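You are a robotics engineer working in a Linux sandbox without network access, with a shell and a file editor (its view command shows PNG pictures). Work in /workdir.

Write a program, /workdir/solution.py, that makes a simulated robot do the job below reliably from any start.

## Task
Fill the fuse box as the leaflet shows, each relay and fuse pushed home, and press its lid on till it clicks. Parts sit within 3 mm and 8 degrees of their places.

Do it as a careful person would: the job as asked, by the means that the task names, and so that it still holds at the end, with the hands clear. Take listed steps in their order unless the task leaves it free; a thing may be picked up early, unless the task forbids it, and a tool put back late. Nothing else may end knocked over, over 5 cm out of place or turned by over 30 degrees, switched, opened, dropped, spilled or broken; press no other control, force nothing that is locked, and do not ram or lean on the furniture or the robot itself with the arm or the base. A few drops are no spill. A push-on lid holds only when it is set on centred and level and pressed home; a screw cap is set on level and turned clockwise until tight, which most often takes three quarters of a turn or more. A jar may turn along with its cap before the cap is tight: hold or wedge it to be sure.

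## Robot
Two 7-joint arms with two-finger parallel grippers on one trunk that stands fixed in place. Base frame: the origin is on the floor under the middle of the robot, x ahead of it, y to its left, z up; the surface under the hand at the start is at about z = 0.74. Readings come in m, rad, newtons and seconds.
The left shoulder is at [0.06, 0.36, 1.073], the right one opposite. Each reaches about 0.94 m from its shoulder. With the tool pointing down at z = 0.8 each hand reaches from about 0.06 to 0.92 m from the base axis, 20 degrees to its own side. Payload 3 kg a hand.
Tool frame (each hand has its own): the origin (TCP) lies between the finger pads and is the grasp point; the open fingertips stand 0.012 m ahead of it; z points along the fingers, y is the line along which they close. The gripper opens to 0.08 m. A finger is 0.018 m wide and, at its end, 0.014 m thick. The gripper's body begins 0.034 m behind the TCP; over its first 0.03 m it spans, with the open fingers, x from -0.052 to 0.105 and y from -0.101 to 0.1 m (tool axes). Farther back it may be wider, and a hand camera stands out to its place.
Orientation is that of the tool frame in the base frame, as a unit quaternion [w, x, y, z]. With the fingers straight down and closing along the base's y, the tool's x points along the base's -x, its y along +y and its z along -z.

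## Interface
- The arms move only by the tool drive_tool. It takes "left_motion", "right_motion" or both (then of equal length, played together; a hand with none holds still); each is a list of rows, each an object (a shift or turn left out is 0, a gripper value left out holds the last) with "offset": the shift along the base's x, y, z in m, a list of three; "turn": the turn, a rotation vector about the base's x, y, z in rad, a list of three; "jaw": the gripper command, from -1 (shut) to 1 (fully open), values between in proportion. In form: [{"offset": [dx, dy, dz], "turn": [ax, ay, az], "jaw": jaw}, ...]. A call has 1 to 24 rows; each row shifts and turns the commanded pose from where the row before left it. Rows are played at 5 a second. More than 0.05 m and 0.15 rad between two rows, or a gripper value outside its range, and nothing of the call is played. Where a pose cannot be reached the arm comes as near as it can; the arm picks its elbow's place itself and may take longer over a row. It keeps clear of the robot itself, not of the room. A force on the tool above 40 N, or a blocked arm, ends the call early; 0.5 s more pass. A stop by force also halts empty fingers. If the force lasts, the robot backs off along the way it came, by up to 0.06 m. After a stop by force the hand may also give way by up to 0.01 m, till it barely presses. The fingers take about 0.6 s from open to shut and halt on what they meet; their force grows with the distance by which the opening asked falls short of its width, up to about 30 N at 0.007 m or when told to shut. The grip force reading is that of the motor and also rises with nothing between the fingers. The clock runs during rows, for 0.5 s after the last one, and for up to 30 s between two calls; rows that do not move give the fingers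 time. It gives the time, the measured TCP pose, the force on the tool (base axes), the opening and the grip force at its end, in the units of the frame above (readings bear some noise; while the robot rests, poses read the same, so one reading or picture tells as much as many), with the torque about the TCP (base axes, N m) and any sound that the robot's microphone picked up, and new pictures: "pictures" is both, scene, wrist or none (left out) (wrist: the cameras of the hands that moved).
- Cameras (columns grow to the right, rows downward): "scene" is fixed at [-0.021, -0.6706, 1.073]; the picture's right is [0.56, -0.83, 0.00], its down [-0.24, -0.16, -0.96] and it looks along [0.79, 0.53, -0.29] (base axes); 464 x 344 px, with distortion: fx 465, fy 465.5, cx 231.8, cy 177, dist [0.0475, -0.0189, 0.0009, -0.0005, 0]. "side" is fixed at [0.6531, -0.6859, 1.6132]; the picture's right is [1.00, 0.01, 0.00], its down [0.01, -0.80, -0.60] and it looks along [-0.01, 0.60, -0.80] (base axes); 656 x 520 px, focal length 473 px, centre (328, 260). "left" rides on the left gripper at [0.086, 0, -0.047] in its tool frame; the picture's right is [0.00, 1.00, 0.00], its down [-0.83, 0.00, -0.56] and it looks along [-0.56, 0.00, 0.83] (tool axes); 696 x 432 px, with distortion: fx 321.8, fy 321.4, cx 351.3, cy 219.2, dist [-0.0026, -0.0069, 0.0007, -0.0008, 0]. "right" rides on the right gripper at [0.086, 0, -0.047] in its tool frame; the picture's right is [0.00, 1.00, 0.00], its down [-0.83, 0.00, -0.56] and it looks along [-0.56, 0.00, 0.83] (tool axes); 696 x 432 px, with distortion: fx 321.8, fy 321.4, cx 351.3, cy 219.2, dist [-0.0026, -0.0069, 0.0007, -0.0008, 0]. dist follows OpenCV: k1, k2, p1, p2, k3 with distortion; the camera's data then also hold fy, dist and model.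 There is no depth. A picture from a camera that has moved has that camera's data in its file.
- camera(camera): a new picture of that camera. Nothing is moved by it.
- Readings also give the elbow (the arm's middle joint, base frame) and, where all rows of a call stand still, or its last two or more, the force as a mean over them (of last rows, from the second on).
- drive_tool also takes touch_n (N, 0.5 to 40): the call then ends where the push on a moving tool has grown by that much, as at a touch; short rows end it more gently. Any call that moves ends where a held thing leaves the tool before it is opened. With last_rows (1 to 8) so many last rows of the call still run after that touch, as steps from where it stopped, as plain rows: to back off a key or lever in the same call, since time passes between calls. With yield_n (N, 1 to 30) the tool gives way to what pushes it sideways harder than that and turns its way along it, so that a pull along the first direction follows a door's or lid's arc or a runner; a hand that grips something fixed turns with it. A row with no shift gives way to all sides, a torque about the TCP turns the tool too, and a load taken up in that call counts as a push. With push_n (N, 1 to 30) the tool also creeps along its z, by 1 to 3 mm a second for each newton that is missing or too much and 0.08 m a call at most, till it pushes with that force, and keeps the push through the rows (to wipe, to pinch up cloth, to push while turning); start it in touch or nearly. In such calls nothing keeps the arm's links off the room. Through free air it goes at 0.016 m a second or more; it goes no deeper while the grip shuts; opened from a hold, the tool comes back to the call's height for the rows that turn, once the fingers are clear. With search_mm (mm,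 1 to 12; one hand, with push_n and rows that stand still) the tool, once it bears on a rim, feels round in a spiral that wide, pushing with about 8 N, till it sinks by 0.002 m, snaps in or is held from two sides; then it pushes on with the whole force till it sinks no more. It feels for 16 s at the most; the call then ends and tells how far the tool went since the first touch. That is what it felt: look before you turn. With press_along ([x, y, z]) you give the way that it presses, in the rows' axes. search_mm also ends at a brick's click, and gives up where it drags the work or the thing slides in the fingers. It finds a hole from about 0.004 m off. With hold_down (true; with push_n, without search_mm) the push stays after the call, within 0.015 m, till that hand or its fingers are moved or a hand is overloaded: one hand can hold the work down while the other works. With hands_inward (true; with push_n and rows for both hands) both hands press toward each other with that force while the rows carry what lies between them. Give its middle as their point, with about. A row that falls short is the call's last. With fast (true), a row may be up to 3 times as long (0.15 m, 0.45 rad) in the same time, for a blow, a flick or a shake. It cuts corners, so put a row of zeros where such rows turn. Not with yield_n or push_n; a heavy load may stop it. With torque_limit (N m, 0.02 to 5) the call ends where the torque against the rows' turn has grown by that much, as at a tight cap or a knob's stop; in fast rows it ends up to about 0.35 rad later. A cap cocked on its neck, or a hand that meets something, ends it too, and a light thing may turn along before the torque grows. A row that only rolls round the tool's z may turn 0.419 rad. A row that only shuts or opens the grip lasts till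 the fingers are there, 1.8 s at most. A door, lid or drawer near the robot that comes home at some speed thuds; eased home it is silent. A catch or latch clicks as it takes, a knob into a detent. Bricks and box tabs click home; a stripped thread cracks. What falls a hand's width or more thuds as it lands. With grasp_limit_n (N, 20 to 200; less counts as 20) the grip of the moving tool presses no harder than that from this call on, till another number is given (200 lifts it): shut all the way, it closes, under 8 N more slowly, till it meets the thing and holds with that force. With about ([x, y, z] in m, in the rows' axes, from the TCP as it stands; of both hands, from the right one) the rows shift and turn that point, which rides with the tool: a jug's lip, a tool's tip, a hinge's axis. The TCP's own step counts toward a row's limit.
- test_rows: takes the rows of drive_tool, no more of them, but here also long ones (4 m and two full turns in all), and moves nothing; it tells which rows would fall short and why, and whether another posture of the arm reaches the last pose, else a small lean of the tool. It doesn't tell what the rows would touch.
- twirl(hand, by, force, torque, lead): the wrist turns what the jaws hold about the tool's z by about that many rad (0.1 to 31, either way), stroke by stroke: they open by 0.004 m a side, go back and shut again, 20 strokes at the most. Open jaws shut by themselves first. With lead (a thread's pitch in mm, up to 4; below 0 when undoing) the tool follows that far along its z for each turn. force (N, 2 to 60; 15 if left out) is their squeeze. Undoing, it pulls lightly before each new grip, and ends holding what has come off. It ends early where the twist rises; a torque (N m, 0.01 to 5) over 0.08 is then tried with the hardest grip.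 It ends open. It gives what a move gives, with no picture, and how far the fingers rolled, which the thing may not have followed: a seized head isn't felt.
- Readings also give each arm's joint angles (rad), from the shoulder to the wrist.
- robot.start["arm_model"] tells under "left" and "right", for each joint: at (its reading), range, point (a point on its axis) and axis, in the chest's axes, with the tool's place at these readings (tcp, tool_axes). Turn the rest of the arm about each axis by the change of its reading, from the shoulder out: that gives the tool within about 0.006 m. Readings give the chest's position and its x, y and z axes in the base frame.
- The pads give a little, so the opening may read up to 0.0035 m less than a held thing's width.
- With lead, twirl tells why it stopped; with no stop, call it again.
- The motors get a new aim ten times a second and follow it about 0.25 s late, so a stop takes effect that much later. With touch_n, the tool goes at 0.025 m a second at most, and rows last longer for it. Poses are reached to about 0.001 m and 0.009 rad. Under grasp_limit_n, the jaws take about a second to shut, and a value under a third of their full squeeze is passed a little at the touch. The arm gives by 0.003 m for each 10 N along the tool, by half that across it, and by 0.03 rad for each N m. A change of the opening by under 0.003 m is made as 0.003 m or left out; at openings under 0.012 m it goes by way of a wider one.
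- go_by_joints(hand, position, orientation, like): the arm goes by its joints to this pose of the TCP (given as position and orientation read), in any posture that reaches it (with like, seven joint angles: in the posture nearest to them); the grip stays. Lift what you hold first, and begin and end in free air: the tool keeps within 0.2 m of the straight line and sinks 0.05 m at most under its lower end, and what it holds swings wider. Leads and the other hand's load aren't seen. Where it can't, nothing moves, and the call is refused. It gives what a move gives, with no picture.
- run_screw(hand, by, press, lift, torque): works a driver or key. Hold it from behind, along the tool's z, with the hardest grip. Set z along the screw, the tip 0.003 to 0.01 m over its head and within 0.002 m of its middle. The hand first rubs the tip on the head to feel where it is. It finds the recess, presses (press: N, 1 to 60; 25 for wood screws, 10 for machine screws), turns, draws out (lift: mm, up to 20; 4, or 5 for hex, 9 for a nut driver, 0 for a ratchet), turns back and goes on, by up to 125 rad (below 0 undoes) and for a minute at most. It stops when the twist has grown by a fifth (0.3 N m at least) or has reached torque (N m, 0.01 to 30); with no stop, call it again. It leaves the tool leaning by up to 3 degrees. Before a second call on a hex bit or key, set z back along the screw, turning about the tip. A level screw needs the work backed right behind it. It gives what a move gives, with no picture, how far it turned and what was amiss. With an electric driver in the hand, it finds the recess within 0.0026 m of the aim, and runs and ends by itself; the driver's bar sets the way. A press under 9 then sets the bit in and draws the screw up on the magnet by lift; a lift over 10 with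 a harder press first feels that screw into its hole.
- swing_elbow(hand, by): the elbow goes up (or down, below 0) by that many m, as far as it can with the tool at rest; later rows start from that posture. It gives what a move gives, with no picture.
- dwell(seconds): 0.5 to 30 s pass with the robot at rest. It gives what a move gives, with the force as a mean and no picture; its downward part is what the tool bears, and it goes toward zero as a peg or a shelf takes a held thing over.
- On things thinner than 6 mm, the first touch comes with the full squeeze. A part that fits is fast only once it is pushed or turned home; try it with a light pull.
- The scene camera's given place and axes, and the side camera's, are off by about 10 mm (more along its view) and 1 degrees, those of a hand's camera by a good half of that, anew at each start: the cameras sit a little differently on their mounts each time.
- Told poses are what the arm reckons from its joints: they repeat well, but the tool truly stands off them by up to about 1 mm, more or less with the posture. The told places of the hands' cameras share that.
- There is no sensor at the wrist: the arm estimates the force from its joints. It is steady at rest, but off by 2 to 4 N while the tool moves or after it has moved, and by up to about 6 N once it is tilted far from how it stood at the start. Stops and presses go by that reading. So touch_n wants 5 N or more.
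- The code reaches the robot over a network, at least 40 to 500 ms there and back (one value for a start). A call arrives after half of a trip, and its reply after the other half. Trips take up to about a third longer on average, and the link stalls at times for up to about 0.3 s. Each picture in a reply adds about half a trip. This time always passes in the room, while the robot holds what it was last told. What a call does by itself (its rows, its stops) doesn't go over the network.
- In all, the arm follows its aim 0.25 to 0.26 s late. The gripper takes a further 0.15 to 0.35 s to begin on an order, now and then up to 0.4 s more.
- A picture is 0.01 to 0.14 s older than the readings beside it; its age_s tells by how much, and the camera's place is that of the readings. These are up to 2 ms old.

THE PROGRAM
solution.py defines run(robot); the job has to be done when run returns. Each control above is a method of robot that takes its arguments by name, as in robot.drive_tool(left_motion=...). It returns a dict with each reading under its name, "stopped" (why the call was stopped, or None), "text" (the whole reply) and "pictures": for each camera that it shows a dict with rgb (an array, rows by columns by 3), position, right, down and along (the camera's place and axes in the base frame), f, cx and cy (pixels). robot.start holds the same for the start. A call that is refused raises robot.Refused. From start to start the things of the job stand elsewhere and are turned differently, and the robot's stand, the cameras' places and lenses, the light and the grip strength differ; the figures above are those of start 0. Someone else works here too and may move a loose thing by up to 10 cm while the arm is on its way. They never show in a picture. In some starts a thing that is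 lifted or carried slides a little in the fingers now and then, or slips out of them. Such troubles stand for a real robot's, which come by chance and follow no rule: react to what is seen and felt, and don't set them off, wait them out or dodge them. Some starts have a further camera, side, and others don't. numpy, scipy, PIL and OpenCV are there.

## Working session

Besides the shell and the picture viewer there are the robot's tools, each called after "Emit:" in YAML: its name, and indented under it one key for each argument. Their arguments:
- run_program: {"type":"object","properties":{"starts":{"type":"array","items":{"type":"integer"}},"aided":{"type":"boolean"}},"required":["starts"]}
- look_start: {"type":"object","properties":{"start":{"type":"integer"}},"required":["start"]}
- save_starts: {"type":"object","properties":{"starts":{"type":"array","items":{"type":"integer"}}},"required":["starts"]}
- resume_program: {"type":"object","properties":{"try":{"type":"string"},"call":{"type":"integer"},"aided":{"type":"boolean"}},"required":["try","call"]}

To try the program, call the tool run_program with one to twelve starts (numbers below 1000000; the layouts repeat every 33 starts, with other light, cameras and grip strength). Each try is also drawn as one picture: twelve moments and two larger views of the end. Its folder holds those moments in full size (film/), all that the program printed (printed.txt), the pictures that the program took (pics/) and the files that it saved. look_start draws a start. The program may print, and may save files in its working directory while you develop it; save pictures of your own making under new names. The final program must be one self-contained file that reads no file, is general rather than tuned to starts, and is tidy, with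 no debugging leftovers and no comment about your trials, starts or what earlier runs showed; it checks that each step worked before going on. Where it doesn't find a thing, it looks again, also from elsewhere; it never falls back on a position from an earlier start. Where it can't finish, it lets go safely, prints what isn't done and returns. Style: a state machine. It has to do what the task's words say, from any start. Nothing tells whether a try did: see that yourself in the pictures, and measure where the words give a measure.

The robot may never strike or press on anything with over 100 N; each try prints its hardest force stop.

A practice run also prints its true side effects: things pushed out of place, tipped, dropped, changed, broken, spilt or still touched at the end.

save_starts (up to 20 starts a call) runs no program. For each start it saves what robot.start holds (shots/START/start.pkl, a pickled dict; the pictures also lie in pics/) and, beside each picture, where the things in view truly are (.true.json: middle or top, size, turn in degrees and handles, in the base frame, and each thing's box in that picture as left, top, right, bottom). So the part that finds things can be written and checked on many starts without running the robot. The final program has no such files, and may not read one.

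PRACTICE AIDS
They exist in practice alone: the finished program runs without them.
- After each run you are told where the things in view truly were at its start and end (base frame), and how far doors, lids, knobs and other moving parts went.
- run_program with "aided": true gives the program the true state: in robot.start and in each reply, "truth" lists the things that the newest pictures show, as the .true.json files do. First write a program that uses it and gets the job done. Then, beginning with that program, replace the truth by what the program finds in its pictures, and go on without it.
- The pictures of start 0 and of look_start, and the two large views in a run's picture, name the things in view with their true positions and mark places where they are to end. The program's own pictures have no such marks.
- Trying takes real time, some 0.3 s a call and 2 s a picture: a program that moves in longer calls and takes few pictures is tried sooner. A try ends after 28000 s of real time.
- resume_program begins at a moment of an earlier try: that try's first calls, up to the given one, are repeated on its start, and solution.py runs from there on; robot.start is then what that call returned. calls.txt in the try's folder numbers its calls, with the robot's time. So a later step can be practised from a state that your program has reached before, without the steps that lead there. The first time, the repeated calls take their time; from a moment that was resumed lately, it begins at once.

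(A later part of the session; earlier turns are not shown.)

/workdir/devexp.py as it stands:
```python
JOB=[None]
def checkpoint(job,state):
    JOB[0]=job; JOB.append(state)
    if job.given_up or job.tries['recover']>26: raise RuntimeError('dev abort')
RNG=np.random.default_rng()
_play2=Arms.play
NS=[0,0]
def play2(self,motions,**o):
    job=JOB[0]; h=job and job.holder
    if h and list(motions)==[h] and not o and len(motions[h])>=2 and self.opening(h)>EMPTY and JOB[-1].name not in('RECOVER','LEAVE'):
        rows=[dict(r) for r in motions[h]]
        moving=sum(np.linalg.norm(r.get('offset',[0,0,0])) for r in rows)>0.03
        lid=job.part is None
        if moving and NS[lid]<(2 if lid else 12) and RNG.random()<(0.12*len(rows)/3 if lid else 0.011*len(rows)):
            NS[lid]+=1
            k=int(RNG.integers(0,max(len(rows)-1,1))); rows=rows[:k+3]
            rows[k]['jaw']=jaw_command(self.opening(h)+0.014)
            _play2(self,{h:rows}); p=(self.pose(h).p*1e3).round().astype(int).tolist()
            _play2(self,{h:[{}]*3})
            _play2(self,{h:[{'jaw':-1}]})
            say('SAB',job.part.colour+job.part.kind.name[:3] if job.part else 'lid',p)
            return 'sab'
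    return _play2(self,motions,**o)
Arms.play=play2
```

```bash
cd /workdir && for r in 021_start61 022_start44 022_start50 022_start56 022_start62; do echo "=== $r"; grep -n -B4 -A2 "force on the t" runs/$r/log.txt | cut -c1-220; done
```

```text
=== 021_start61
480-      #382 r 1 t959 [635.0 63.4 834.5] F [0.400 -0.900 -0.300] w21.9 q [1.0, 0.9, -0.5, 1.5, 0.5, 0.9, -1.2]  
481-      #383 r 1 t960 [633.9 64.0 830.1] F [1.100 -0.900 -1.100] w21.9 q [1.0, 0.9, -0.5, 1.5, 0.5, 0.9, -1.2]  
482-      #384 r 1 t962 [635.5 64.3 832.7] F [0.500 -0.800 -1.8] w21.9 q [1.0, 0.9, -0.5, 1.5, 0.5, 0.9, -1.2]  
483-      #385 r 1 t963 [634.5 64.9 832.6] F [0.600 -0.900 -1.7] w21.9 q [1.0, 0.9, -0.5, 1.5, 0.5, 0.9, -1.2]  
484:      #386 r 5 t967 [634.6 65.3 816.5] F [-0.400 0.200 -0.800] w21.9 q [1.0, 0.9, -0.5, 1.5, 0.5, 0.9, -1.2] stopped in row 5 (right hand): the force on the tool passed its limit at 40 N (the readings are from after 
485-IN brown narrow relay (socket at 0, 66 mm) right True [-0.496 0.529 16.2] [-0.396 0.929 0.109] [-0.400 0.200 -0.800] 3.8
486-      #387 r 1 t968 [634.6 65.3 816.5] F [-0.300 -0.700 -0.700] w27.0 q [1.0, 0.9, -0.5, 1.5, 0.5, 0.9, -1.2]  
--
766-seen 0.86 [0.298 0.027 -1.177] [-5.2 -2.9 -2.5] [0.622 0.009 0.799]
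767-== DRAG 1449.7 yellow cartridge fuse (socket at 0, -46 mm)
768-      #600 l 2 t1454 [612.8 8.9 862.8] F [2.6 0.400 -0.900] w0.0 q [0.6, 0.6, -0.1, 1.7, 0.2, 1.0, 0.6]  
769-      #601 l 1 t1456 [613.1 9.1 845.1] F [1.7 -0.500 -1.300] w0.0 q [0.6, 0.7, -0.1, 1.7, 0.2, 0.9, 0.6]  
770:      #602 l 12 t1459 [613.4 9.1 818.3] F [2.2 -0.200 0.900] w0.0 q [0.6, 0.7, -0.1, 1.7, 0.2, 0.9, 0.6] stopped in row 12 (left hand): the force on the tool changed by as much as was asked; the commanded pose now li
771:descend [0.375 0.267 -0.494] stopped in row 12 (left hand): the force on the tool changed by as much as was asked; the commanded pose now lies on the row's line, as far along as the tool got
772-      #603 l 24 t1465 [558.8 9.1 804.0] F [9.0 1.9 5.5] w0.0 q [0.7, 0.6, -0.1, 1.9, 0.2, 0.7, 0.6]  
773-      #604 l 16 t1469 [507.8 8.3 760.2] F [2.8 0.100 -0.300] w0.0 q [0.7, 0.6, -0.0, 2.0, 0.2, 0.6, 0.6]  
--
797-      #623 l 4 t1507 [606.2 5.6 880.8] F [1.7 0.300 -2.5] w26.0 q [0.7, 0.5, -0.1, 1.9, -0.0, 0.6, 0.6]  
798-== PUT_DOWN 1507.0 yellow cartridge fuse (socket at 0, -46 mm)
799-      #624 l 5 t1509 [439.9 -90.1 815.8] F [2.3 -0.500 -0.800] w26.0 q [0.9, 0.5, -0.0, 2.1, 0.0, 0.5, 0.9]  
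800-      #625 l 2 t1511 [440.1 -90.5 771.4] F [2.2 0.500 -0.300] w26.0 q [0.9, 0.6, -0.0, 2.0, 0.0, 0.5, 0.9]  
801:      #626 l 6 t1513 [439.9 -89.7 757.0] F [2.1 -0.200 -0.100] w26.0 q [0.9, 0.7, -0.0, 2.0, 0.0, 0.4, 0.9] stopped in row 6 (left hand): the force on the tool changed by as much as was asked; the commanded pose now 
802:put [0.440 -0.090 0.756] [-0.094 0.320 1.184] stopped in row 6 (left hand): the force on the tool changed by as much as was asked; the commanded pose now lies on the row's line, as far along as the tool got
803-      #627 l 1 t1515 [439.9 -89.7 756.9] F [2.1 -0.300 -0.500] w36.0 q [0.9, 0.7, -0.0, 2.0, 0.0, 0.4, 0.9]  
804-      #628 l 2 t1516 [439.8 -89.4 816.5] F [2.2 0.400 -1.400] w36.0 q [0.9, 0.5, -0.0, 2.1, -0.0, 0.5, 0.9]  
--
869-      #677 r 4 t1628 [732.0 -247.0 817.7] F [-0.800 -1.200 -1.7] w25.7 q [-0.1, 0.8, 0.2, 1.6, -0.2, 0.8, -3.0]  
870-== PUT_DOWN 1628.1 pink cartridge fuse (socket at 0, -71 mm)
871-      #678 r 7 t1631 [439.4 -212.6 817.2] F [-0.600 -2.1 -1.100] w25.7 q [-0.0, 0.2, 0.4, 2.7, -0.2, 0.3, -2.7]  
872-      #679 r 2 t1632 [439.9 -211.1 773.3] F [-0.900 -1.200 0.400] w25.7 q [0.1, 0.3, 0.2, 2.7, -0.4, 0.2, -2.6]  
873:      #680 r 6 t1635 [440.2 -212.1 758.7] F [-1.000 -0.400 0.600] w25.7 q [0.2, 0.4, 0.1, 2.6, -0.4, 0.1, -2.5] stopped in row 6 (right hand): the force on the tool changed by as much as was asked; the commanded pose
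874:put [0.440 -0.210 0.758] [0.202 -2.1 1.192] stopped in row 6 (right hand): the force on the tool changed by as much as was asked; the commanded pose now lies on the row's line, as far along as the tool got
875-      #681 r 1 t1636 [440.2 -212.1 758.7] F [-1.100 -0.300 0.0] w35.7 q [0.2, 0.4, 0.1, 2.6, -0.4, 0.1, -2.5]  
876-      #682 r 2 t1638 [439.7 -211.7 818.1] F [0.300 -1.5 -1.200] w35.7 q [-0.0, 0.2, 0.3, 2.7, -0.2, 0.3, -2.7]  
--
977-      #758 r 4 t1818 [575.9 -359.0 817.6] F [-0.300 -0.600 -1.8] w33.3 q [-0.7, 0.5, 0.6, 2.4, -0.3, 0.3, -0.5]  
978-== PUT_DOWN 1817.6 red maxi fuse (socket at -44, 90 mm)
979-      #759 r 4 t1820 [437.6 -269.5 814.3] F [-0.400 -0.600 -1.6] w33.3 q [-0.4, 0.2, 0.6, 2.7, -0.4, 0.3, -0.1]  
980-      #760 r 1 t1821 [438.4 -269.1 770.0] F [-1.7 -0.900 -1.9] w33.3 q [-0.2, 0.3, 0.3, 2.7, -0.7, 0.2, 0.1]  
981:      #761 r 6 t1823 [438.2 -269.0 755.0] F [-0.400 -0.100 -0.400] w33.3 q [-0.2, 0.4, 0.2, 2.7, -0.7, 0.1, 0.1] stopped in row 6 (right hand): the force on the tool changed by as much as was asked; the commanded pos
982:put [0.440 -0.270 0.755] [-1.9 0.965 0.279] stopped in row 6 (right hand): the force on the tool changed by as much as was asked; the commanded pose now lies on the row's line, as far along as the tool got
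983-      #762 r 1 t1825 [438.2 -269.0 755.0] F [-0.300 -0.300 -0.700] w43.3 q [-0.2, 0.4, 0.2, 2.7, -0.7, 0.1, 0.1]  
984-      #763 r 2 t1827 [438.7 -269.4 814.3] F [-0.800 0.600 -1.9] w43.3 q [-0.4, 0.2, 0.6, 2.7, -0.4, 0.3, -0.1]  
--
1269-      #979 l 4 t2294 [793.5 12.5 816.4] F [0.900 1.7 -2.7] w33.2 q [0.2, 1.1, 0.3, 1.1, -0.4, 0.7, -3.0]  
1270-== PUT_DOWN 2294.4 green maxi fuse (socket at -44, -54 mm)
1271-      #980 l 12 t2298 [439.8 -0.641 816.9] F [1.200 0.300 -0.600] w33.2 q [0.6, 0.4, 0.1, 2.4, -0.7, 0.1, -2.2]  
1272-      #981 l 1 t2299 [439.9 -1.041 772.0] F [0.600 0.600 -0.700] w33.2 q [0.7, 0.5, -0.0, 2.3, -0.9, 0.0, -2.1]  
1273:      #982 l 6 t2302 [439.5 -1.341 756.6] F [0.600 0.600 -0.400] w33.2 q [0.7, 0.6, -0.1, 2.3, -0.9, 0.0, -2.0] stopped in row 6 (left hand): the force on the tool changed by as much as was asked; the commanded pose
1274:put [0.440 -0.000 0.757] [-0.531 -1.341 -0.099] stopped in row 6 (left hand): the force on the tool changed by as much as was asked; the commanded pose now lies on the row's line, as far along as the tool got
1275-      #983 l 1 t2303 [440.2 -0.241 756.5] F [0.500 0.200 -0.800] w43.2 q [0.7, 0.6, -0.1, 2.3, -0.9, 0.0, -2.0]  
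1276-      #984 l 2 t2305 [440.2 -0.441 816.3] F [1.8 0.900 -1.7] w43.2 q [0.5, 0.4, 0.1, 2.4, -0.8, 0.1, -2.2]  
=== 022_start44
37-== DRAG 92.8 black square relay (socket at 44, 81 mm)
38-      #49 r 2 t98 [785.1 -262.5 811.8] F [0.200 0.300 0.400] w79.9 q [0.1, 1.0, -0.1, 1.3, 0.4, 1.1, 1.1]  
39-      #50 r 1 t99 [785.0 -262.5 793.7] F [1.300 0.800 1.200] w79.9 q [0.1, 1.0, -0.1, 1.2, 0.4, 1.0, 1.0]  
40-      #51 r 1 t100 [787.4 -262.8 793.6] F [0.900 -0.600 1.5] w79.9 q [0.1, 1.0, -0.1, 1.2, 0.4, 1.0, 1.1]  
41:      #52 r 12 t103 [788.2 -262.8 765.5] F [0.0 -0.100 0.500] w79.9 q [0.1, 1.1, -0.1, 1.2, 0.4, 1.0, 1.0] stopped in row 12 (right hand): the force on the tool changed by as much as was asked; the commanded pose now 
42:descend [0.884 0.458 -1.327] stopped in row 12 (right hand): the force on the tool changed by as much as was asked; the commanded pose now lies on the row's line, as far along as the tool got
43-      #53 r 20 t108 [752.0 -284.9 765.0] F [1.7 2.6 6.2] w79.9 q [0.1, 0.9, -0.1, 1.4, 0.5, 0.9, 1.0]  
44-DRAG car True [-35.0 -20.0] [-32.0 -20.0] 24
--
376-      #304 r 4 t558 [710.1 -115.4 821.2] F [0.800 0.500 -0.700] w36.3 q [0.4, 0.9, -0.2, 1.3, 0.3, 1.2, 0.5]  
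377-== PUT_DOWN 557.5 grey square relay (socket at 44, -81 mm)
378-      #305 r 12 t561 [390.2 -90.3 820.5] F [1.100 -0.100 0.100] w36.3 q [0.7, 0.2, -0.0, 2.5, 0.4, 0.6, 0.6]  
379-      #306 r 1 t561 [390.3 -89.3 776.2] F [1.300 0.500 0.700] w36.3 q [0.7, 0.4, -0.0, 2.5, 0.5, 0.5, 0.5]  
380:      #307 r 5 t563 [391.0 -90.2 761.2] F [0.900 -0.800 2.6] w36.3 q [0.7, 0.4, -0.0, 2.5, 0.5, 0.5, 0.5] stopped in row 5 (right hand): the force on the tool changed by as much as was asked; the commanded pose now l
381:put [0.390 -0.090 0.761] [0.831 -0.220 -0.000] stopped in row 5 (right hand): the force on the tool changed by as much as was asked; the commanded pose now lies on the row's line, as far along as the tool got
382-      #308 r 1 t564 [391.0 -90.2 761.1] F [1.000 -0.500 1.000] w46.2 q [0.7, 0.4, -0.0, 2.5, 0.5, 0.5, 0.5]  
383-      #309 r 2 t566 [390.4 -89.9 820.8] F [0.800 -0.100 -0.300] w46.2 q [0.7, 0.2, -0.1, 2.5, 0.4, 0.6, 0.6]  
--
515-      #407 r 4 t736 [718.8 -57.5 822.5] F [-0.500 1.300 1.7] w22.1 q [0.3, 1.0, 0.2, 1.1, -0.0, 1.2, 0.6]  
516-== PUT_DOWN 736.3 brown narrow relay (socket at 0, 66 mm)
517-      #408 r 12 t740 [391.1 30.8 822.0] F [0.800 -0.300 0.200] w22.1 q [0.4, 0.4, 0.4, 2.2, -0.0, 0.7, 0.7]  
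518-      #409 r 2 t741 [390.5 30.3 776.2] F [0.100 -0.400 2.2] w22.1 q [0.4, 0.6, 0.4, 2.2, -0.1, 0.7, 0.7]  
519:      #410 r 5 t742 [391.3 30.8 762.5] F [1.000 0.500 3.1] w22.1 q [0.4, 0.6, 0.4, 2.2, -0.1, 0.6, 0.7] stopped in row 5 (right hand): the force on the tool changed by as much as was asked; the commanded pose now lie
520:put [0.390 0.030 0.762] [1.140 0.786 0.300] stopped in row 5 (right hand): the force on the tool changed by as much as was asked; the commanded pose now lies on the row's line, as far along as the tool got
521-      #411 r 1 t744 [391.3 30.7 762.4] F [0.700 0.900 2.0] w32.0 q [0.4, 0.6, 0.4, 2.2, -0.1, 0.6, 0.7]  
522-      #412 r 2 t744 [391.0 30.3 822.4] F [-0.400 -0.800 0.600] w32.0 q [0.4, 0.4, 0.4, 2.2, -0.0, 0.7, 0.7]  
--
803-      #619 l 4 t1103 [419.7 7.2 813.7] F [0.900 0.300 -0.700] w13.2 q [0.6, 0.4, 0.2, 2.4, -0.2, 0.4, 1.8]  
804-== PUT_DOWN 1103.4 pink cartridge fuse (socket at 0, 4 mm)
805-      #620 l 6 t1105 [389.7 30.3 814.0] F [1.400 -2.0 0.500] w13.2 q [0.4, 0.3, 0.3, 2.5, -0.3, 0.4, 1.1]  
806-      #621 l 2 t1106 [389.5 30.1 768.3] F [0.200 -0.400 2.3] w12.9 q [0.5, 0.4, 0.2, 2.5, -0.4, 0.3, 1.2]  
807:      #622 l 5 t1108 [389.6 30.0 753.9] F [1.000 -0.800 2.3] w12.9 q [0.5, 0.5, 0.2, 2.4, -0.4, 0.2, 1.2] stopped in row 5 (left hand): the force on the tool changed by as much as was asked; the commanded pose now li
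808:put [0.390 0.030 0.754] [-0.513 -0.015 -0.100] stopped in row 5 (left hand): the force on the tool changed by as much as was asked; the commanded pose now lies on the row's line, as far along as the tool got
809-      #623 l 1 t1109 [389.6 30.0 754.0] F [1.000 -0.900 2.2] w23.1 q [0.5, 0.5, 0.2, 2.4, -0.4, 0.2, 1.2]  
810-      #624 l 2 t1111 [389.1 30.6 813.8] F [1.5 -0.700 1.300] w23.1 q [0.4, 0.3, 0.3, 2.5, -0.3, 0.4, 1.1]  
--
932-      #716 r 1 t1263 [461.2 -271.6 808.8] F [1.000 0.200 2.0] w0.0 q [0.5, 0.2, -0.3, 2.7, 0.2, 0.3, -2.0]  
933-      #717 r 1 t1264 [461.4 -270.7 791.7] F [0.900 -0.600 0.200] w0.0 q [0.5, 0.3, -0.2, 2.7, 0.3, 0.2, -2.1]  
934-      #718 r 1 t1265 [460.7 -272.8 791.7] F [1.100 0.300 0.500] w0.0 q [0.5, 0.3, -0.2, 2.7, 0.3, 0.2, -2.1]  
935-      #719 r 1 t1266 [460.5 -271.6 791.4] F [0.200 -0.800 0.300] w0.0 q [0.5, 0.3, -0.2, 2.7, 0.3, 0.2, -2.1]  
936:      #720 r 12 t1269 [460.0 -271.9 764.5] F [0.700 -1.8 0.900] w0.0 q [0.4, 0.4, -0.2, 2.6, 0.4, 0.2, -2.2] stopped in row 12 (right hand): the force on the tool changed by as much as was asked; the commanded pose n
937:descend [-0.513 0.147 -0.178] stopped in row 12 (right hand): the force on the tool changed by as much as was asked; the commanded pose now lies on the row's line, as far along as the tool got
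938-      #721 r 13 t1272 [475.5 -256.8 764.7] F [0.200 -0.400 4.5] w0.0 q [0.5, 0.4, -0.2, 2.6, 0.4, 0.2, -2.1]  
939-DRAG car True [14.0 14.0] [14.0 14.0] 20
--
960-      #737 l 4 t1304 [475.1 -254.6 822.5] F [3.3 -1.6 -0.900] w12.9 q [0.9, 1.0, 0.2, 1.2, -0.7, 1.2, -0.7]  
961-== PUT_DOWN 1304.2 yellow cartridge fuse (socket at 0, -46 mm)
962-      #738 l 4 t1306 [389.7 -120.5 819.6] F [2.4 -2.0 0.600] w12.9 q [0.9, 0.6, 0.3, 1.9, -0.7, 1.1, -0.6]  
963-      #739 l 1 t1307 [389.9 -120.8 774.8] F [1.6 -1.6 -0.200] w12.9 q [0.9, 0.7, 0.2, 1.8, -0.8, 1.0, -0.6]  
964:      #740 l 5 t1308 [389.9 -120.4 763.3] F [1.7 -1.5 1.7] w12.9 q [0.9, 0.8, 0.2, 1.8, -0.8, 1.0, -0.6] stopped in row 5 (left hand): the force on the tool changed by as much as was asked; the commanded pose now lie
965:put [0.390 -0.120 0.760] [-0.244 -0.385 3.3] stopped in row 5 (left hand): the force on the tool changed by as much as was asked; the commanded pose now lies on the row's line, as far along as the tool got
966-      #741 l 1 t1310 [389.9 -120.4 763.2] F [1.6 -1.400 1.400] w22.8 q [0.9, 0.8, 0.2, 1.8, -0.8, 1.0, -0.6]  
967-      #742 l 2 t1311 [390.4 -120.7 823.7] F [2.1 -1.9 -0.800] w22.8 q [0.9, 0.6, 0.3, 1.9, -0.7, 1.1, -0.6]  
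--
1131-      #865 l 1 t1531 [564.0 360.2 795.1] F [3.6 -1.7 0.500] w0.0 q [-0.9, 0.7, 0.9, 2.5, -2.4, 1.1, -0.6]  
1132-      #866 l 1 t1532 [564.7 362.8 796.5] F [2.8 -2.6 0.100] w0.0 q [-0.9, 0.7, 0.9, 2.5, -2.4, 1.1, -0.6]  
1133-      #867 l 1 t1532 [564.7 362.8 796.6] F [2.7 -2.6 0.200] w0.0 q [-0.9, 0.7, 0.9, 2.5, -2.4, 1.1, -0.6]  
1134-      #868 l 1 t1533 [564.8 362.0 795.6] F [2.8 -1.8 0.500] w0.0 q [-0.9, 0.7, 0.9, 2.5, -2.4, 1.1, -0.6]  
1135:      #869 l 12 t1536 [565.0 362.0 767.3] F [3.5 -1.5 2.0] w0.0 q [-0.9, 0.8, 0.9, 2.5, -2.5, 1.1, -0.6] stopped in row 12 (left hand): the force on the tool changed by as much as was asked; the commanded pose now l
1136:descend [0.436 -0.202 -1.7] stopped in row 12 (left hand): the force on the tool changed by as much as was asked; the commanded pose now lies on the row's line, as far along as the tool got
1137-      #870 l 20 t1541 [564.4 318.1 767.3] F [3.3 0.200 4.3] w0.0 q [-0.8, 0.8, 0.9, 2.5, -2.4, 1.2, -0.6]  
1138-DRAG car True [0.0 -40.0] [-1.000 -40.0] 24
--
1231-      #939 r 4 t1653 [699.4 -241.9 816.7] F [0.500 -1.300 0.300] w27.1 q [0.3, 0.6, -0.1, 1.9, 0.0, 0.6, -2.4]  
1232-== PUT_DOWN 1652.7 green cartridge fuse (socket at 0, -96 mm)
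1233-      #940 r 12 t1656 [390.7 -120.5 816.1] F [0.800 0.200 0.700] w27.1 q [0.6, 0.2, 0.0, 2.7, -0.0, 0.3, -1.9]  
1234-      #941 r 2 t1657 [391.3 -120.2 771.6] F [0.500 0.400 1.7] w27.1 q [0.6, 0.3, 0.0, 2.7, -0.0, 0.2, -1.9]  
1235:      #942 r 5 t1659 [391.3 -120.3 757.6] F [-0.700 0.400 2.9] w27.1 q [0.6, 0.4, 0.0, 2.6, -0.0, 0.1, -1.9] stopped in row 5 (right hand): the force on the tool changed by as much as was asked; the commanded pose n
1236:put [0.390 -0.120 0.757] [1.122 -0.263 0.822] stopped in row 5 (right hand): the force on the tool changed by as much as was asked; the commanded pose now lies on the row's line, as far along as the tool got
1237-      #943 r 1 t1660 [391.3 -120.4 757.6] F [-0.700 0.400 2.3] w37.0 q [0.6, 0.4, 0.0, 2.6, -0.0, 0.1, -1.9]  
1238-      #944 r 2 t1661 [391.2 -120.4 817.1] F [0.300 1.000 1.000] w37.0 q [0.6, 0.2, 0.0, 2.7, -0.0, 0.3, -1.9]  
--
1450-      #1103 r 4 t1933 [757.0 -238.6 816.8] F [0.700 -0.400 0.800] w28.1 q [0.4, 0.8, -0.3, 1.5, 0.7, 0.8, 1.4]  
1451-== PUT_DOWN 1932.7 green maxi fuse (socket at -44, 18 mm)
1452-      #1104 r 15 t1936 [390.3 -210.3 816.2] F [0.300 -0.100 0.200] w27.7 q [0.7, 0.1, -0.3, 2.7, 0.6, 0.5, 0.5]  
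1453-      #1105 r 1 t1937 [389.9 -210.0 771.1] F [0.300 -1.5 0.900] w27.7 q [0.7, 0.3, -0.2, 2.7, 0.8, 0.4, 0.3]  
< truncated lines 132-338 >
... as was asked; the commanded pose now 
753:put [0.415 -0.240 0.755] [-0.774 0.885 0.100] stopped in row 6 (right hand): the force on the tool changed by as much as was asked; the commanded pose now lies on the row's line, as far along as the tool got
754-      #583 r 1 t1152 [414.3 -239.2 755.3] F [0.900 0.700 0.900] w23.2 q [0.0, 0.4, 0.1, 2.7, -0.6, 0.1, 1.1]  
755-      #584 r 2 t1153 [413.9 -239.6 814.8] F [-0.100 0.0 -1.200] w23.2 q [-0.2, 0.1, 0.5, 2.8, -0.3, 0.2, 0.8]  
--
820-      #633 l 4 t1246 [491.7 39.2 828.2] F [-2.3 2.1 -0.100] w13.0 q [0.8, 0.4, -0.2, 2.5, -0.1, -0.1, 0.8]  
821-== PUT_DOWN 1246.3 pink cartridge fuse (socket at 0, 4 mm)
822-      #634 l 6 t1248 [391.3 30.2 820.4] F [-1.400 2.1 0.100] w12.8 q [0.8, 0.3, -0.1, 2.6, -0.4, -0.0, 0.5]  
823-      #635 l 2 t1250 [390.7 30.0 775.3] F [-1.400 0.0 -1.000] w12.8 q [0.9, 0.4, -0.2, 2.6, -0.4, -0.1, 0.5]  
824:      #636 l 6 t1252 [390.8 30.3 763.9] F [-1.5 0.400 0.0] w12.8 q [0.9, 0.5, -0.2, 2.6, -0.4, -0.2, 0.5] stopped in row 6 (left hand): the force on the tool changed by as much as was asked; the commanded pose now li
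825:put [0.390 0.030 0.760] [0.794 0.287 4.0] stopped in row 6 (left hand): the force on the tool changed by as much as was asked; the commanded pose now lies on the row's line, as far along as the tool got
826-      #637 l 1 t1253 [390.8 30.2 763.9] F [-1.5 -0.100 -1.100] w22.6 q [0.9, 0.5, -0.2, 2.6, -0.4, -0.2, 0.5]  
827-      #638 l 2 t1254 [390.9 30.2 823.7] F [-1.200 2.1 -0.500] w22.6 q [0.8, 0.3, -0.1, 2.6, -0.4, -0.0, 0.5]  
--
1057-      #811 l 4 t1631 [478.8 14.0 821.3] F [-3.5 0.300 -0.200] w12.8 q [0.3, 0.4, 0.3, 2.3, -2.3, 0.4, -0.5]  
1058-== PUT_DOWN 1631.1 yellow cartridge fuse (socket at 0, -46 mm)
1059-      #812 l 8 t1634 [388.3 28.8 821.9] F [-1.5 -0.700 -0.300] w12.8 q [0.5, 0.4, 0.5, 2.3, -1.0, 1.1, -0.5]  
1060-      #813 l 1 t1635 [388.4 28.5 776.9] F [-1.9 -0.700 0.500] w12.8 q [0.6, 0.6, 0.4, 2.2, -1.1, 1.1, -0.4]  
1061:      #814 l 6 t1637 [388.5 28.2 762.4] F [-2.0 -0.500 1.9] w12.8 q [0.6, 0.6, 0.4, 2.2, -1.1, 1.1, -0.4] stopped in row 6 (left hand): the force on the tool changed by as much as was asked; the commanded pose now l
1062:put [0.390 0.030 0.760] [-1.497 -1.8 2.2] stopped in row 6 (left hand): the force on the tool changed by as much as was asked; the commanded pose now lies on the row's line, as far along as the tool got
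1063-      #815 l 1 t1638 [388.7 28.9 762.3] F [-2.4 -0.700 1.8] w22.9 q [0.6, 0.6, 0.4, 2.2, -1.1, 1.1, -0.4]  
1064-      #816 l 2 t1639 [389.0 29.5 822.1] F [-2.8 -0.800 0.0] w22.9 q [0.5, 0.4, 0.5, 2.3, -1.0, 1.1, -0.4]  
--
1214-== DRAG 1873.9 green cartridge fuse (socket at 0, -96 mm)
1215-      #929 l 1 t1875 [806.6 134.6 811.3] F [-2.4 2.3 0.500] w0.0 q [-0.0, 1.0, 0.3, 1.4, -1.8, 0.1, -1.5]  
1216-      #930 l 1 t1876 [806.8 134.4 793.9] F [-1.5 2.2 2.3] w0.0 q [0.0, 1.0, 0.3, 1.4, -1.9, 0.1, -1.4]  
1217-      #931 l 1 t1878 [804.3 134.4 793.4] F [-1.400 1.8 1.7] w0.0 q [0.0, 1.0, 0.3, 1.4, -1.9, 0.1, -1.4]  
1218:      #932 l 12 t1881 [804.5 134.4 767.2] F [-3.3 1.000 1.200] w0.0 q [0.0, 1.1, 0.3, 1.3, -2.0, 0.1, -1.4] stopped in row 12 (left hand): the force on the tool changed by as much as was asked; the commanded pose no
1219:descend [-0.106 0.273 -0.019] stopped in row 12 (left hand): the force on the tool changed by as much as was asked; the commanded pose now lies on the row's line, as far along as the tool got
1220-      #933 l 20 t1886 [773.0 165.4 767.2] F [-4.4 2.3 6.8] w0.0 q [-0.1, 1.0, 0.3, 1.5, -2.3, 0.2, -1.1]  
1221-DRAG car True [-28.0 28.0] [-28.0 28.0] 24
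--
1472-      #1119 r 4 t2250 [502.3 -323.6 814.9] F [-0.400 -0.700 -1.100] w27.8 q [-0.1, 0.2, 0.1, 2.6, -0.1, 0.3, -0.4]  
1473-== PUT_DOWN 2250.0 green maxi fuse (socket at -44, 18 mm)
1474-      #1120 r 3 t2252 [414.0 -241.5 815.9] F [0.900 -1.100 -0.200] w27.8 q [0.1, 0.1, 0.2, 2.8, -0.1, 0.2, -0.1]  
1475-      #1121 r 2 t2254 [414.7 -240.2 771.2] F [0.200 -0.300 0.200] w28.1 q [0.2, 0.3, 0.1, 2.8, -0.3, 0.1, -0.0]  
1476:      #1122 r 6 t2256 [415.4 -240.0 755.3] F [-0.200 1.100 1.9] w28.1 q [0.2, 0.4, 0.0, 2.7, -0.3, 0.1, 0.0] stopped in row 6 (right hand): the force on the tool changed by as much as was asked; the commanded pose n
1477:put [0.415 -0.240 0.755] [0.359 -0.025 0.200] stopped in row 6 (right hand): the force on the tool changed by as much as was asked; the commanded pose now lies on the row's line, as far along as the tool got
1478-      #1123 r 1 t2257 [414.6 -240.1 755.2] F [0.300 0.100 0.900] w38.0 q [0.2, 0.4, 0.0, 2.7, -0.3, 0.1, 0.0]  
1479-      #1124 r 2 t2259 [414.2 -240.4 814.4] F [-0.700 0.700 -0.900] w38.0 q [0.1, 0.1, 0.2, 2.8, -0.1, 0.2, -0.1]  
--
1577-      #1198 l 24 t2405 [485.7 61.7 867.9] F [-1.9 2.7 0.300] w33.9 q [0.5, 0.3, 0.2, 2.3, -0.3, 0.5, -1.9]  
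1578-      #1199 l 5 t2407 [486.4 61.9 806.3] F [-3.5 0.800 1.400] w33.9 q [0.5, 0.4, 0.1, 2.3, -0.5, 0.3, -2.1]  
1579-      #1200 l 1 t2408 [487.5 61.3 788.6] F [-3.0 1.100 -0.300] w33.9 q [0.5, 0.5, 0.1, 2.3, -0.6, 0.3, -2.1]  
1580-      #1201 l 1 t2409 [486.3 61.9 787.5] F [-2.8 1.400 0.300] w33.9 q [0.5, 0.5, 0.1, 2.3, -0.6, 0.3, -2.0]  
1581:      #1202 l 9 t2412 [485.7 61.4 761.5] F [-1.5 0.500 0.900] w33.9 q [0.5, 0.5, 0.0, 2.3, -0.6, 0.2, -2.0] stopped in row 9 (left hand): the force on the tool changed by as much as was asked; the commanded pose now
1582:descend [-0.530 -0.272 0.666] stopped in row 9 (left hand): the force on the tool changed by as much as was asked; the commanded pose now lies on the row's line, as far along as the tool got
1583-      #1203 l 1 t2414 [485.7 61.4 761.5] F [-1.8 1.200 0.100] w28.1 q [0.5, 0.5, 0.0, 2.3, -0.6, 0.2, -2.0]  
1584-      #1204 l 4 t2415 [485.7 62.2 821.8] F [-2.0 1.400 -0.100] w28.1 q [0.5, 0.4, 0.1, 2.4, -0.5, 0.4, -2.1]  
--
1776-      #1354 r 13 t2711 [583.9 51.2 862.8] F [0.100 0.0 -0.100] w11.6 q [0.1, 0.8, 0.7, 1.7, -0.6, 0.9, -0.6]  
1777-      #1355 r 1 t2712 [584.9 50.7 859.3] F [0.400 -0.600 -1.100] w11.6 q [0.1, 0.8, 0.7, 1.7, -0.6, 0.9, -0.6]  
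1778-      #1356 r 1 t2713 [584.8 50.5 859.2] F [0.400 -0.700 -1.200] w11.6 q [0.1, 0.8, 0.7, 1.7, -0.6, 0.9, -0.6]  
1779-      #1357 r 1 t2714 [584.5 49.6 859.8] F [-0.100 0.400 -0.300] w11.6 q [0.1, 0.8, 0.7, 1.7, -0.6, 0.9, -0.6]  
1780:      #1358 r 7 t2717 [584.2 50.6 843.7] F [1.000 4.3 -0.200] w11.6 q [0.1, 0.8, 0.7, 1.7, -0.6, 0.9, -0.5] stopped in row 7 (right hand): the force on the tool changed by as much as was asked; the commanded pose no
1781-      #1359 r 2 t2718 [584.4 50.8 843.2] F [-2.4 3.6 3.8] w11.6 q [0.1, 0.8, 0.7, 1.7, -0.6, 0.9, -0.5]  
1782-      #1360 r 2 t2719 [584.6 51.0 843.2] F [-3.7 1.9 8.5] w11.6 q [0.1, 0.8, 0.7, 1.7, -0.6, 0.9, -0.5]  
=== 022_start62
303-      #245 l 4 t443 [406.8 383.5 820.8] F [-0.500 -0.100 -1.000] w27.5 q [-0.7, 0.1, 0.6, 2.8, -0.6, 0.5, -0.5]  
304-== PUT_DOWN 442.6 grey square relay (socket at 44, -81 mm)
305-      #246 l 4 t445 [392.5 239.3 823.0] F [1.400 1.6 -0.800] w27.5 q [-0.4, 0.1, 0.8, 2.7, -0.5, 0.6, -0.2]  
306-      #247 l 1 t446 [392.4 239.7 778.0] F [0.500 -2.0 -0.300] w27.5 q [-0.4, 0.3, 0.6, 2.7, -0.8, 0.5, -0.0]  
307:      #248 l 6 t448 [392.7 239.6 761.4] F [3.8 -0.500 -1.000] w27.5 q [-0.3, 0.4, 0.6, 2.6, -0.9, 0.5, 0.0] stopped in row 6 (left hand): the force on the tool changed by as much as was asked; the commanded pose now 
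308:put [0.391 0.240 0.762] [2.0 -0.418 -0.100] stopped in row 6 (left hand): the force on the tool changed by as much as was asked; the commanded pose now lies on the row's line, as far along as the tool got
309-      #249 l 1 t449 [392.7 239.6 761.4] F [3.9 -0.400 -1.000] w37.5 q [-0.3, 0.4, 0.6, 2.6, -0.9, 0.5, 0.0]  
310-      #250 l 2 t450 [392.8 239.8 822.1] F [2.3 1.6 -1.5] w37.5 q [-0.5, 0.1, 0.8, 2.7, -0.5, 0.6, -0.2]  
--
365-      #292 l 1 t530 [686.4 247.4 795.4] F [1.300 -1.5 0.500] w0.0 q [0.2, 0.7, -0.0, 1.9, 0.0, 0.6, 0.2]  
366-      #293 l 1 t531 [684.2 247.8 796.6] F [2.6 0.200 -0.800] w0.0 q [0.2, 0.7, -0.0, 1.9, 0.0, 0.6, 0.2]  
367-      #294 l 1 t532 [685.6 248.5 796.8] F [2.3 0.0 -0.300] w0.0 q [0.2, 0.7, -0.0, 1.9, 0.0, 0.6, 0.2]  
368-      #295 l 1 t532 [684.3 247.7 796.8] F [1.100 0.400 -0.800] w0.0 q [0.2, 0.7, -0.0, 1.9, 0.0, 0.6, 0.2]  
369:      #296 l 12 t536 [684.8 247.7 767.5] F [0.300 0.200 0.400] w0.0 q [0.2, 0.7, -0.0, 1.9, 0.0, 0.6, 0.2] stopped in row 12 (left hand): the force on the tool changed by as much as was asked; the commanded pose now 
370:descend [-0.112 -0.321 -2.0] stopped in row 12 (left hand): the force on the tool changed by as much as was asked; the commanded pose now lies on the row's line, as far along as the tool got
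371-      #297 l 13 t539 [706.8 247.6 767.4] F [-1.8 -0.600 6.3] w0.0 q [0.2, 0.8, -0.0, 1.8, 0.0, 0.6, 0.2]  
372-DRAG nar True [20.0 0.0] [20.0 -0.0] 20
--
551-      #428 l 4 t781 [509.8 288.0 817.5] F [2.9 -0.200 -0.100] w38.0 q [-0.1, 0.3, 0.2, 2.5, -0.2, 0.5, -3.1]  
552-== PUT_DOWN 780.9 blue narrow relay (socket at 0, 37 mm)
553-      #429 l 3 t782 [416.4 241.6 819.0] F [2.8 -0.300 -2.5] w38.0 q [0.0, 0.1, 0.2, 2.8, -0.1, 0.3, -2.6]  
554-      #430 l 2 t784 [415.8 241.3 775.0] F [0.200 -0.900 0.0] w38.0 q [0.1, 0.3, 0.1, 2.8, -0.3, 0.1, -2.5]  
555:      #431 l 7 t786 [416.8 241.1 758.1] F [1.200 -1.000 1.200] w37.9 q [0.2, 0.3, 0.1, 2.7, -0.3, 0.1, -2.5] stopped in row 7 (left hand): the force on the tool changed by as much as was asked; the commanded pose now
556:put [0.416 0.240 0.757] [1.170 1.081 1.409] stopped in row 7 (left hand): the force on the tool changed by as much as was asked; the commanded pose now lies on the row's line, as far along as the tool got
557-      #432 l 1 t787 [416.7 241.2 758.0] F [1.100 -0.700 0.700] w47.9 q [0.2, 0.3, 0.1, 2.7, -0.3, 0.1, -2.5]  
558-      #433 l 2 t788 [416.7 241.7 818.3] F [-0.100 -1.7 -1.5] w47.9 q [0.0, 0.1, 0.3, 2.8, -0.1, 0.2, -2.6]  
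--
607-      #470 l 4 t850 [471.5 39.5 830.6] F [-0.700 -0.300 -0.900] w14.5 q [0.2, 0.4, 0.4, 2.3, -0.3, 0.6, 1.5]  
608-== PUT_DOWN 849.6 blue narrow relay (socket at 0, 37 mm)
609-      #471 l 4 t851 [390.1 149.8 830.1] F [1.7 -1.6 -0.900] w14.5 q [0.1, 0.1, 0.4, 2.8, -0.1, 0.3, 1.3]  
610-      #472 l 1 t852 [390.4 148.5 785.7] F [1.6 1.100 0.100] w14.5 q [0.2, 0.3, 0.3, 2.7, -0.4, 0.2, 1.5]  
611:      #473 l 6 t854 [389.7 149.4 770.9] F [0.600 -1.200 1.9] w14.4 q [0.3, 0.3, 0.2, 2.7, -0.5, 0.1, 1.5] stopped in row 6 (left hand): the force on the tool changed by as much as was asked; the commanded pose now li
612:put [0.391 0.150 0.769] [-0.948 -0.592 1.9] stopped in row 6 (left hand): the force on the tool changed by as much as was asked; the commanded pose now lies on the row's line, as far along as the tool got
613-      #474 l 1 t856 [389.7 149.4 770.9] F [1.000 -1.6 0.600] w24.4 q [0.3, 0.3, 0.2, 2.7, -0.5, 0.1, 1.5]  
614-      #475 l 2 t856 [390.1 149.7 830.6] F [1.7 -0.500 -0.800] w24.4 q [0.1, 0.1, 0.5, 2.8, -0.2, 0.3, 1.3]  
--
795-      #611 r 4 t1107 [501.8 -260.4 819.0] F [0.100 -0.200 -1.000] w12.9 q [0.4, 0.2, -0.2, 2.6, 0.0, 0.1, -0.7]  
796-== PUT_DOWN 1106.8 green cartridge fuse (socket at 0, -21 mm)
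797-      #612 r 4 t1108 [390.8 -120.2 817.8] F [0.900 0.400 0.0] w12.9 q [0.7, 0.2, -0.1, 2.7, 0.1, 0.3, -0.4]  
798-      #613 r 2 t1110 [391.0 -119.7 773.4] F [0.800 0.200 -0.700] w12.9 q [0.7, 0.3, -0.1, 2.7, 0.1, 0.2, -0.4]  
799:      #614 r 6 t1112 [391.2 -120.1 760.1] F [0.400 0.500 0.800] w12.9 q [0.7, 0.4, -0.1, 2.6, 0.2, 0.1, -0.5] stopped in row 6 (right hand): the force on the tool changed by as much as was asked; the commanded pose n
800:put [0.391 -0.120 0.758] [0.477 -0.132 2.2] stopped in row 6 (right hand): the force on the tool changed by as much as was asked; the commanded pose now lies on the row's line, as far along as the tool got
801-      #615 r 1 t1113 [391.1 -120.2 760.1] F [0.500 0.800 -0.100] w22.9 q [0.7, 0.4, -0.1, 2.6, 0.2, 0.1, -0.5]  
802-      #616 r 2 t1114 [390.1 -120.4 820.2] F [0.300 -0.200 -1.100] w22.9 q [0.8, 0.2, -0.1, 2.7, 0.1, 0.3, -0.4]  
--
1099-      #836 r 4 t1521 [578.5 -312.7 816.9] F [1.000 0.200 -1.400] w13.1 q [0.5, 0.4, -0.4, 2.3, 0.7, 0.5, 0.9]  
1100-== PUT_DOWN 1520.6 green cartridge fuse (socket at 0, -96 mm)
1101-      #837 r 6 t1523 [440.7 -300.9 815.0] F [2.1 -0.300 -0.200] w13.1 q [0.7, 0.2, -0.5, 2.8, 0.3, 0.3, 0.6]  
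1102-      #838 r 2 t1524 [440.6 -300.7 770.4] F [0.400 0.300 -0.200] w13.1 q [0.5, 0.3, -0.2, 2.7, 0.6, 0.2, 0.4]  
1103:      #839 r 5 t1526 [441.3 -301.2 757.4] F [1.400 0.500 0.100] w13.0 q [0.5, 0.4, -0.2, 2.7, 0.6, 0.1, 0.4] stopped in row 5 (right hand): the force on the tool changed by as much as was asked; the commanded pose n
1104:put [0.441 -0.300 0.755] [0.654 -1.212 1.9] stopped in row 5 (right hand): the force on the tool changed by as much as was asked; the commanded pose now lies on the row's line, as far along as the tool got
1105-      #840 r 1 t1527 [441.3 -301.2 757.3] F [1.200 0.600 -0.900] w23.0 q [0.5, 0.4, -0.2, 2.7, 0.6, 0.1, 0.4]  
1106-      #841 r 2 t1528 [440.9 -300.7 817.5] F [0.200 1.000 -1.400] w23.0 q [0.7, 0.2, -0.5, 2.8, 0.3, 0.3, 0.6]  
--
1553-held 0.71 [-0.167 -0.111 0.260] [0.000 0.657 -0.000] 0.0079
1554-      #1175 r 4 t2117 [541.7 -39.8 865.0] F [0.800 0.200 -1.200] w7.9 q [0.4, 0.4, 0.1, 2.1, -0.1, 0.6, -0.9]  
1555-      #1176 r 1 t2118 [541.7 -39.2 827.7] F [0.900 0.200 -1.200] w7.9 q [0.5, 0.5, 0.1, 2.1, -0.1, 0.5, -0.9]  
1556-      #1177 r 1 t2119 [541.6 -39.5 828.1] F [0.800 0.400 -2.1] w7.9 q [0.5, 0.5, 0.1, 2.1, -0.1, 0.5, -0.9]  
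1557:      #1178 r 5 t2122 [541.2 -39.7 811.9] F [0.400 -0.100 -0.700] w7.9 q [0.4, 0.5, 0.1, 2.1, -0.1, 0.5, -0.9] stopped in row 5 (right hand): the force on the tool passed its limit at 40 N (the readings are from aft
1558-IN orange maxi fuse (socket at -44, -90 mm) right True [0.163 0.295 16.3] [-0.237 0.095 0.136] [0.400 -0.100 -0.700] 3.5
1559-      #1179 r 1 t2123 [541.2 -39.8 811.8] F [0.400 0.100 -0.900] w12.9 q [0.4, 0.5, 0.1, 2.1, -0.1, 0.5, -0.9]  
--
1580-      #1197 r 13 t2156 [585.1 47.8 899.8] F [0.500 0.300 -4.0] w11.7 q [0.5, 0.6, 0.2, 1.8, -0.1, 0.8, -0.8]  
1581-      #1199 r 13 t2159 [584.2 49.9 863.7] F [-0.300 -0.500 -2.2] w11.7 q [0.5, 0.6, 0.2, 1.8, -0.1, 0.8, -0.8]  
1582-      #1200 r 1 t2160 [585.0 48.4 859.5] F [0.600 1.200 -2.5] w11.7 q [0.5, 0.6, 0.2, 1.8, -0.2, 0.8, -0.8]  
1583-      #1201 r 1 t2161 [585.3 49.5 859.0] F [1.000 0.300 -3.0] w11.7 q [0.5, 0.6, 0.2, 1.8, -0.2, 0.8, -0.8]  
1584:      #1202 r 7 t2163 [584.6 50.5 838.7] F [-0.600 1.300 -1.5] w11.7 q [0.5, 0.7, 0.2, 1.7, -0.2, 0.7, -0.8] stopped in row 7 (right hand): the force on the tool changed by as much as was asked; the commanded pose n
1585-      #1203 r 2 t2164 [584.8 50.6 838.7] F [-3.5 0.200 2.4] w11.7 q [0.5, 0.7, 0.2, 1.7, -0.2, 0.7, -0.8]  
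1586-      #1204 r 2 t2165 [584.9 50.7 838.6] F [-4.9 -1.100 6.6] w11.7 q [0.5, 0.7, 0.2, 1.7, -0.2, 0.7, -0.8]  
```

```bash
cd /workdir && ls -la solution.py devexp.py && head -3 devexp.py && awk '/SAB bluemax/{f=1} f{print; n++} n>150{exit}' runs/022_start44/log.txt | grep -v '^      #' | cut -c1-200
```

```text
-rw-r--r-- 1 agent agent   1157 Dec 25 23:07 devexp.py
-rw-r--r-- 1 agent agent 111898 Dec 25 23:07 solution.py
JOB=[None]
def checkpoint(job,state):
    JOB[0]=job; JOB.append(state)
SAB bluemax [469, -180, 869]
INT PUT_DOWN 1177 sab
== RECOVER 2053.5 blue maxi fuse (socket at -44, -18 mm)
== SEARCH 2055.5 blue maxi fuse (socket at -44, -18 mm)
FOUND 1185 False [('blue', 'max', 0.93, [541, -178, 798], [1.0, 0.0, 0.1])]
== CHOOSE 2063.9 blue maxi fuse (socket at -44, -18 mm)
== APPROACH 2063.9 blue maxi fuse (socket at -44, -18 mm)
seen 0.97 [-4.7 -2.3 3.0] [-1.9 9.4 0.731] [0.536 -0.180 0.801]
== PICK 2074.0 blue maxi fuse (socket at -44, -18 mm)
grasp right True 0.0 0.029 0.041 [-0.697 1.190 0.0]
descend [-0.260 0.810 0.142] None
EMPTY 1200
== SEARCH 2087.6 blue maxi fuse (socket at -44, -18 mm)
FOUND 1206 False [('blue', 'max', 0.92, [542, -170, 797], [1.0, 0.1, 0.1])]
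== CHOOSE 2095.8 blue maxi fuse (socket at -44, -18 mm)
== APPROACH 2095.8 blue maxi fuse (socket at -44, -18 mm)
seen 0.95 [3.8 2.1 3.7] [2.7 8.4 1.124] [0.545 -0.168 0.800]
== PICK 2111.6 blue maxi fuse (socket at -44, -18 mm)
grasp right True 0.0 0.029 0.041 [0.038 -1.101 0.0]
descend [-0.365 0.094 0.721] None
EMPTY 1221
== SEARCH 2129.0 blue maxi fuse (socket at -44, -18 mm)
FOUND 1227 False [('blue', 'max', 0.91, [543, -174, 798], [1.0, 0.0, 0.0])]
== CHOOSE 2137.2 blue maxi fuse (socket at -44, -18 mm)
== APPROACH 2137.2 blue maxi fuse (socket at -44, -18 mm)
seen 0.97 [-5.3 -1.6 4.0] [0.954 3.6 0.594] [0.538 -0.176 0.802]
== PICK 2148.3 blue maxi fuse (socket at -44, -18 mm)
grasp right True 0.0 0.029 0.041 [-0.487 1.6 0.0]
descend [-0.328 0.154 -0.376] None
EMPTY 1240
== SEARCH 2160.3 blue maxi fuse (socket at -44, -18 mm)
FOUND 1246 False [('blue', 'max', 0.91, [543, -174, 798], [1.0, 0.1, 0.1])]
== CHOOSE 2168.6 blue maxi fuse (socket at -44, -18 mm)
== APPROACH 2168.6 blue maxi fuse (socket at -44, -18 mm)
seen 0.97 [-5.5 -2.2 3.2] [3.1 9.7 0.358] [0.538 -0.176 0.801]
== PICK 2180.2 blue maxi fuse (socket at -44, -18 mm)
grasp right True 0.0 0.029 0.041 [-0.458 0.986 0.0]
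descend [-0.425 0.076 -0.040] None
EMPTY 1260
== SEARCH 2193.0 blue maxi fuse (socket at -44, -18 mm)
FOUND 1266 False [('blue', 'max', 0.93, [542, -165, 797], [1.0, -0.0, 0.1])]
== CHOOSE 2202.0 blue maxi fuse (socket at -44, -18 mm)
== APPROACH 2202.0 blue maxi fuse (socket at -44, -18 mm)
seen 0.90 [0.464 1.5 -2.4] [-0.128 2.4 2.1] [0.542 -0.163 0.795]
== PICK 2213.2 blue maxi fuse (socket at -44, -18 mm)
grasp right True 3.3 0.029 0.041 [2.7 -3.4 0.0]
descend [-0.532 -0.243 0.539] None
== HAND_OVER 2226.2 blue maxi fuse (socket at -44, -18 mm)
held 0.79 [1.6 0.233 -1.8] [0.000 3.7 -0.000] 0.0281
offer score 0.67
offered [0.600 -0.389 0.188] [-0.065 -0.195 -0.125]
take [0.222 -0.044 -0.721] False
== INSERT 2242.4 blue maxi fuse (socket at -44, -18 mm)
unwind right [-0.459, -0.349, -0.204, 2.691, -0.098, 0.794, -0.93] [-0.327 0.385 0.342] None
held 0.68 [-0.218 -0.307 -2.0] [0.000 0.165 -0.000] 0.0083
```

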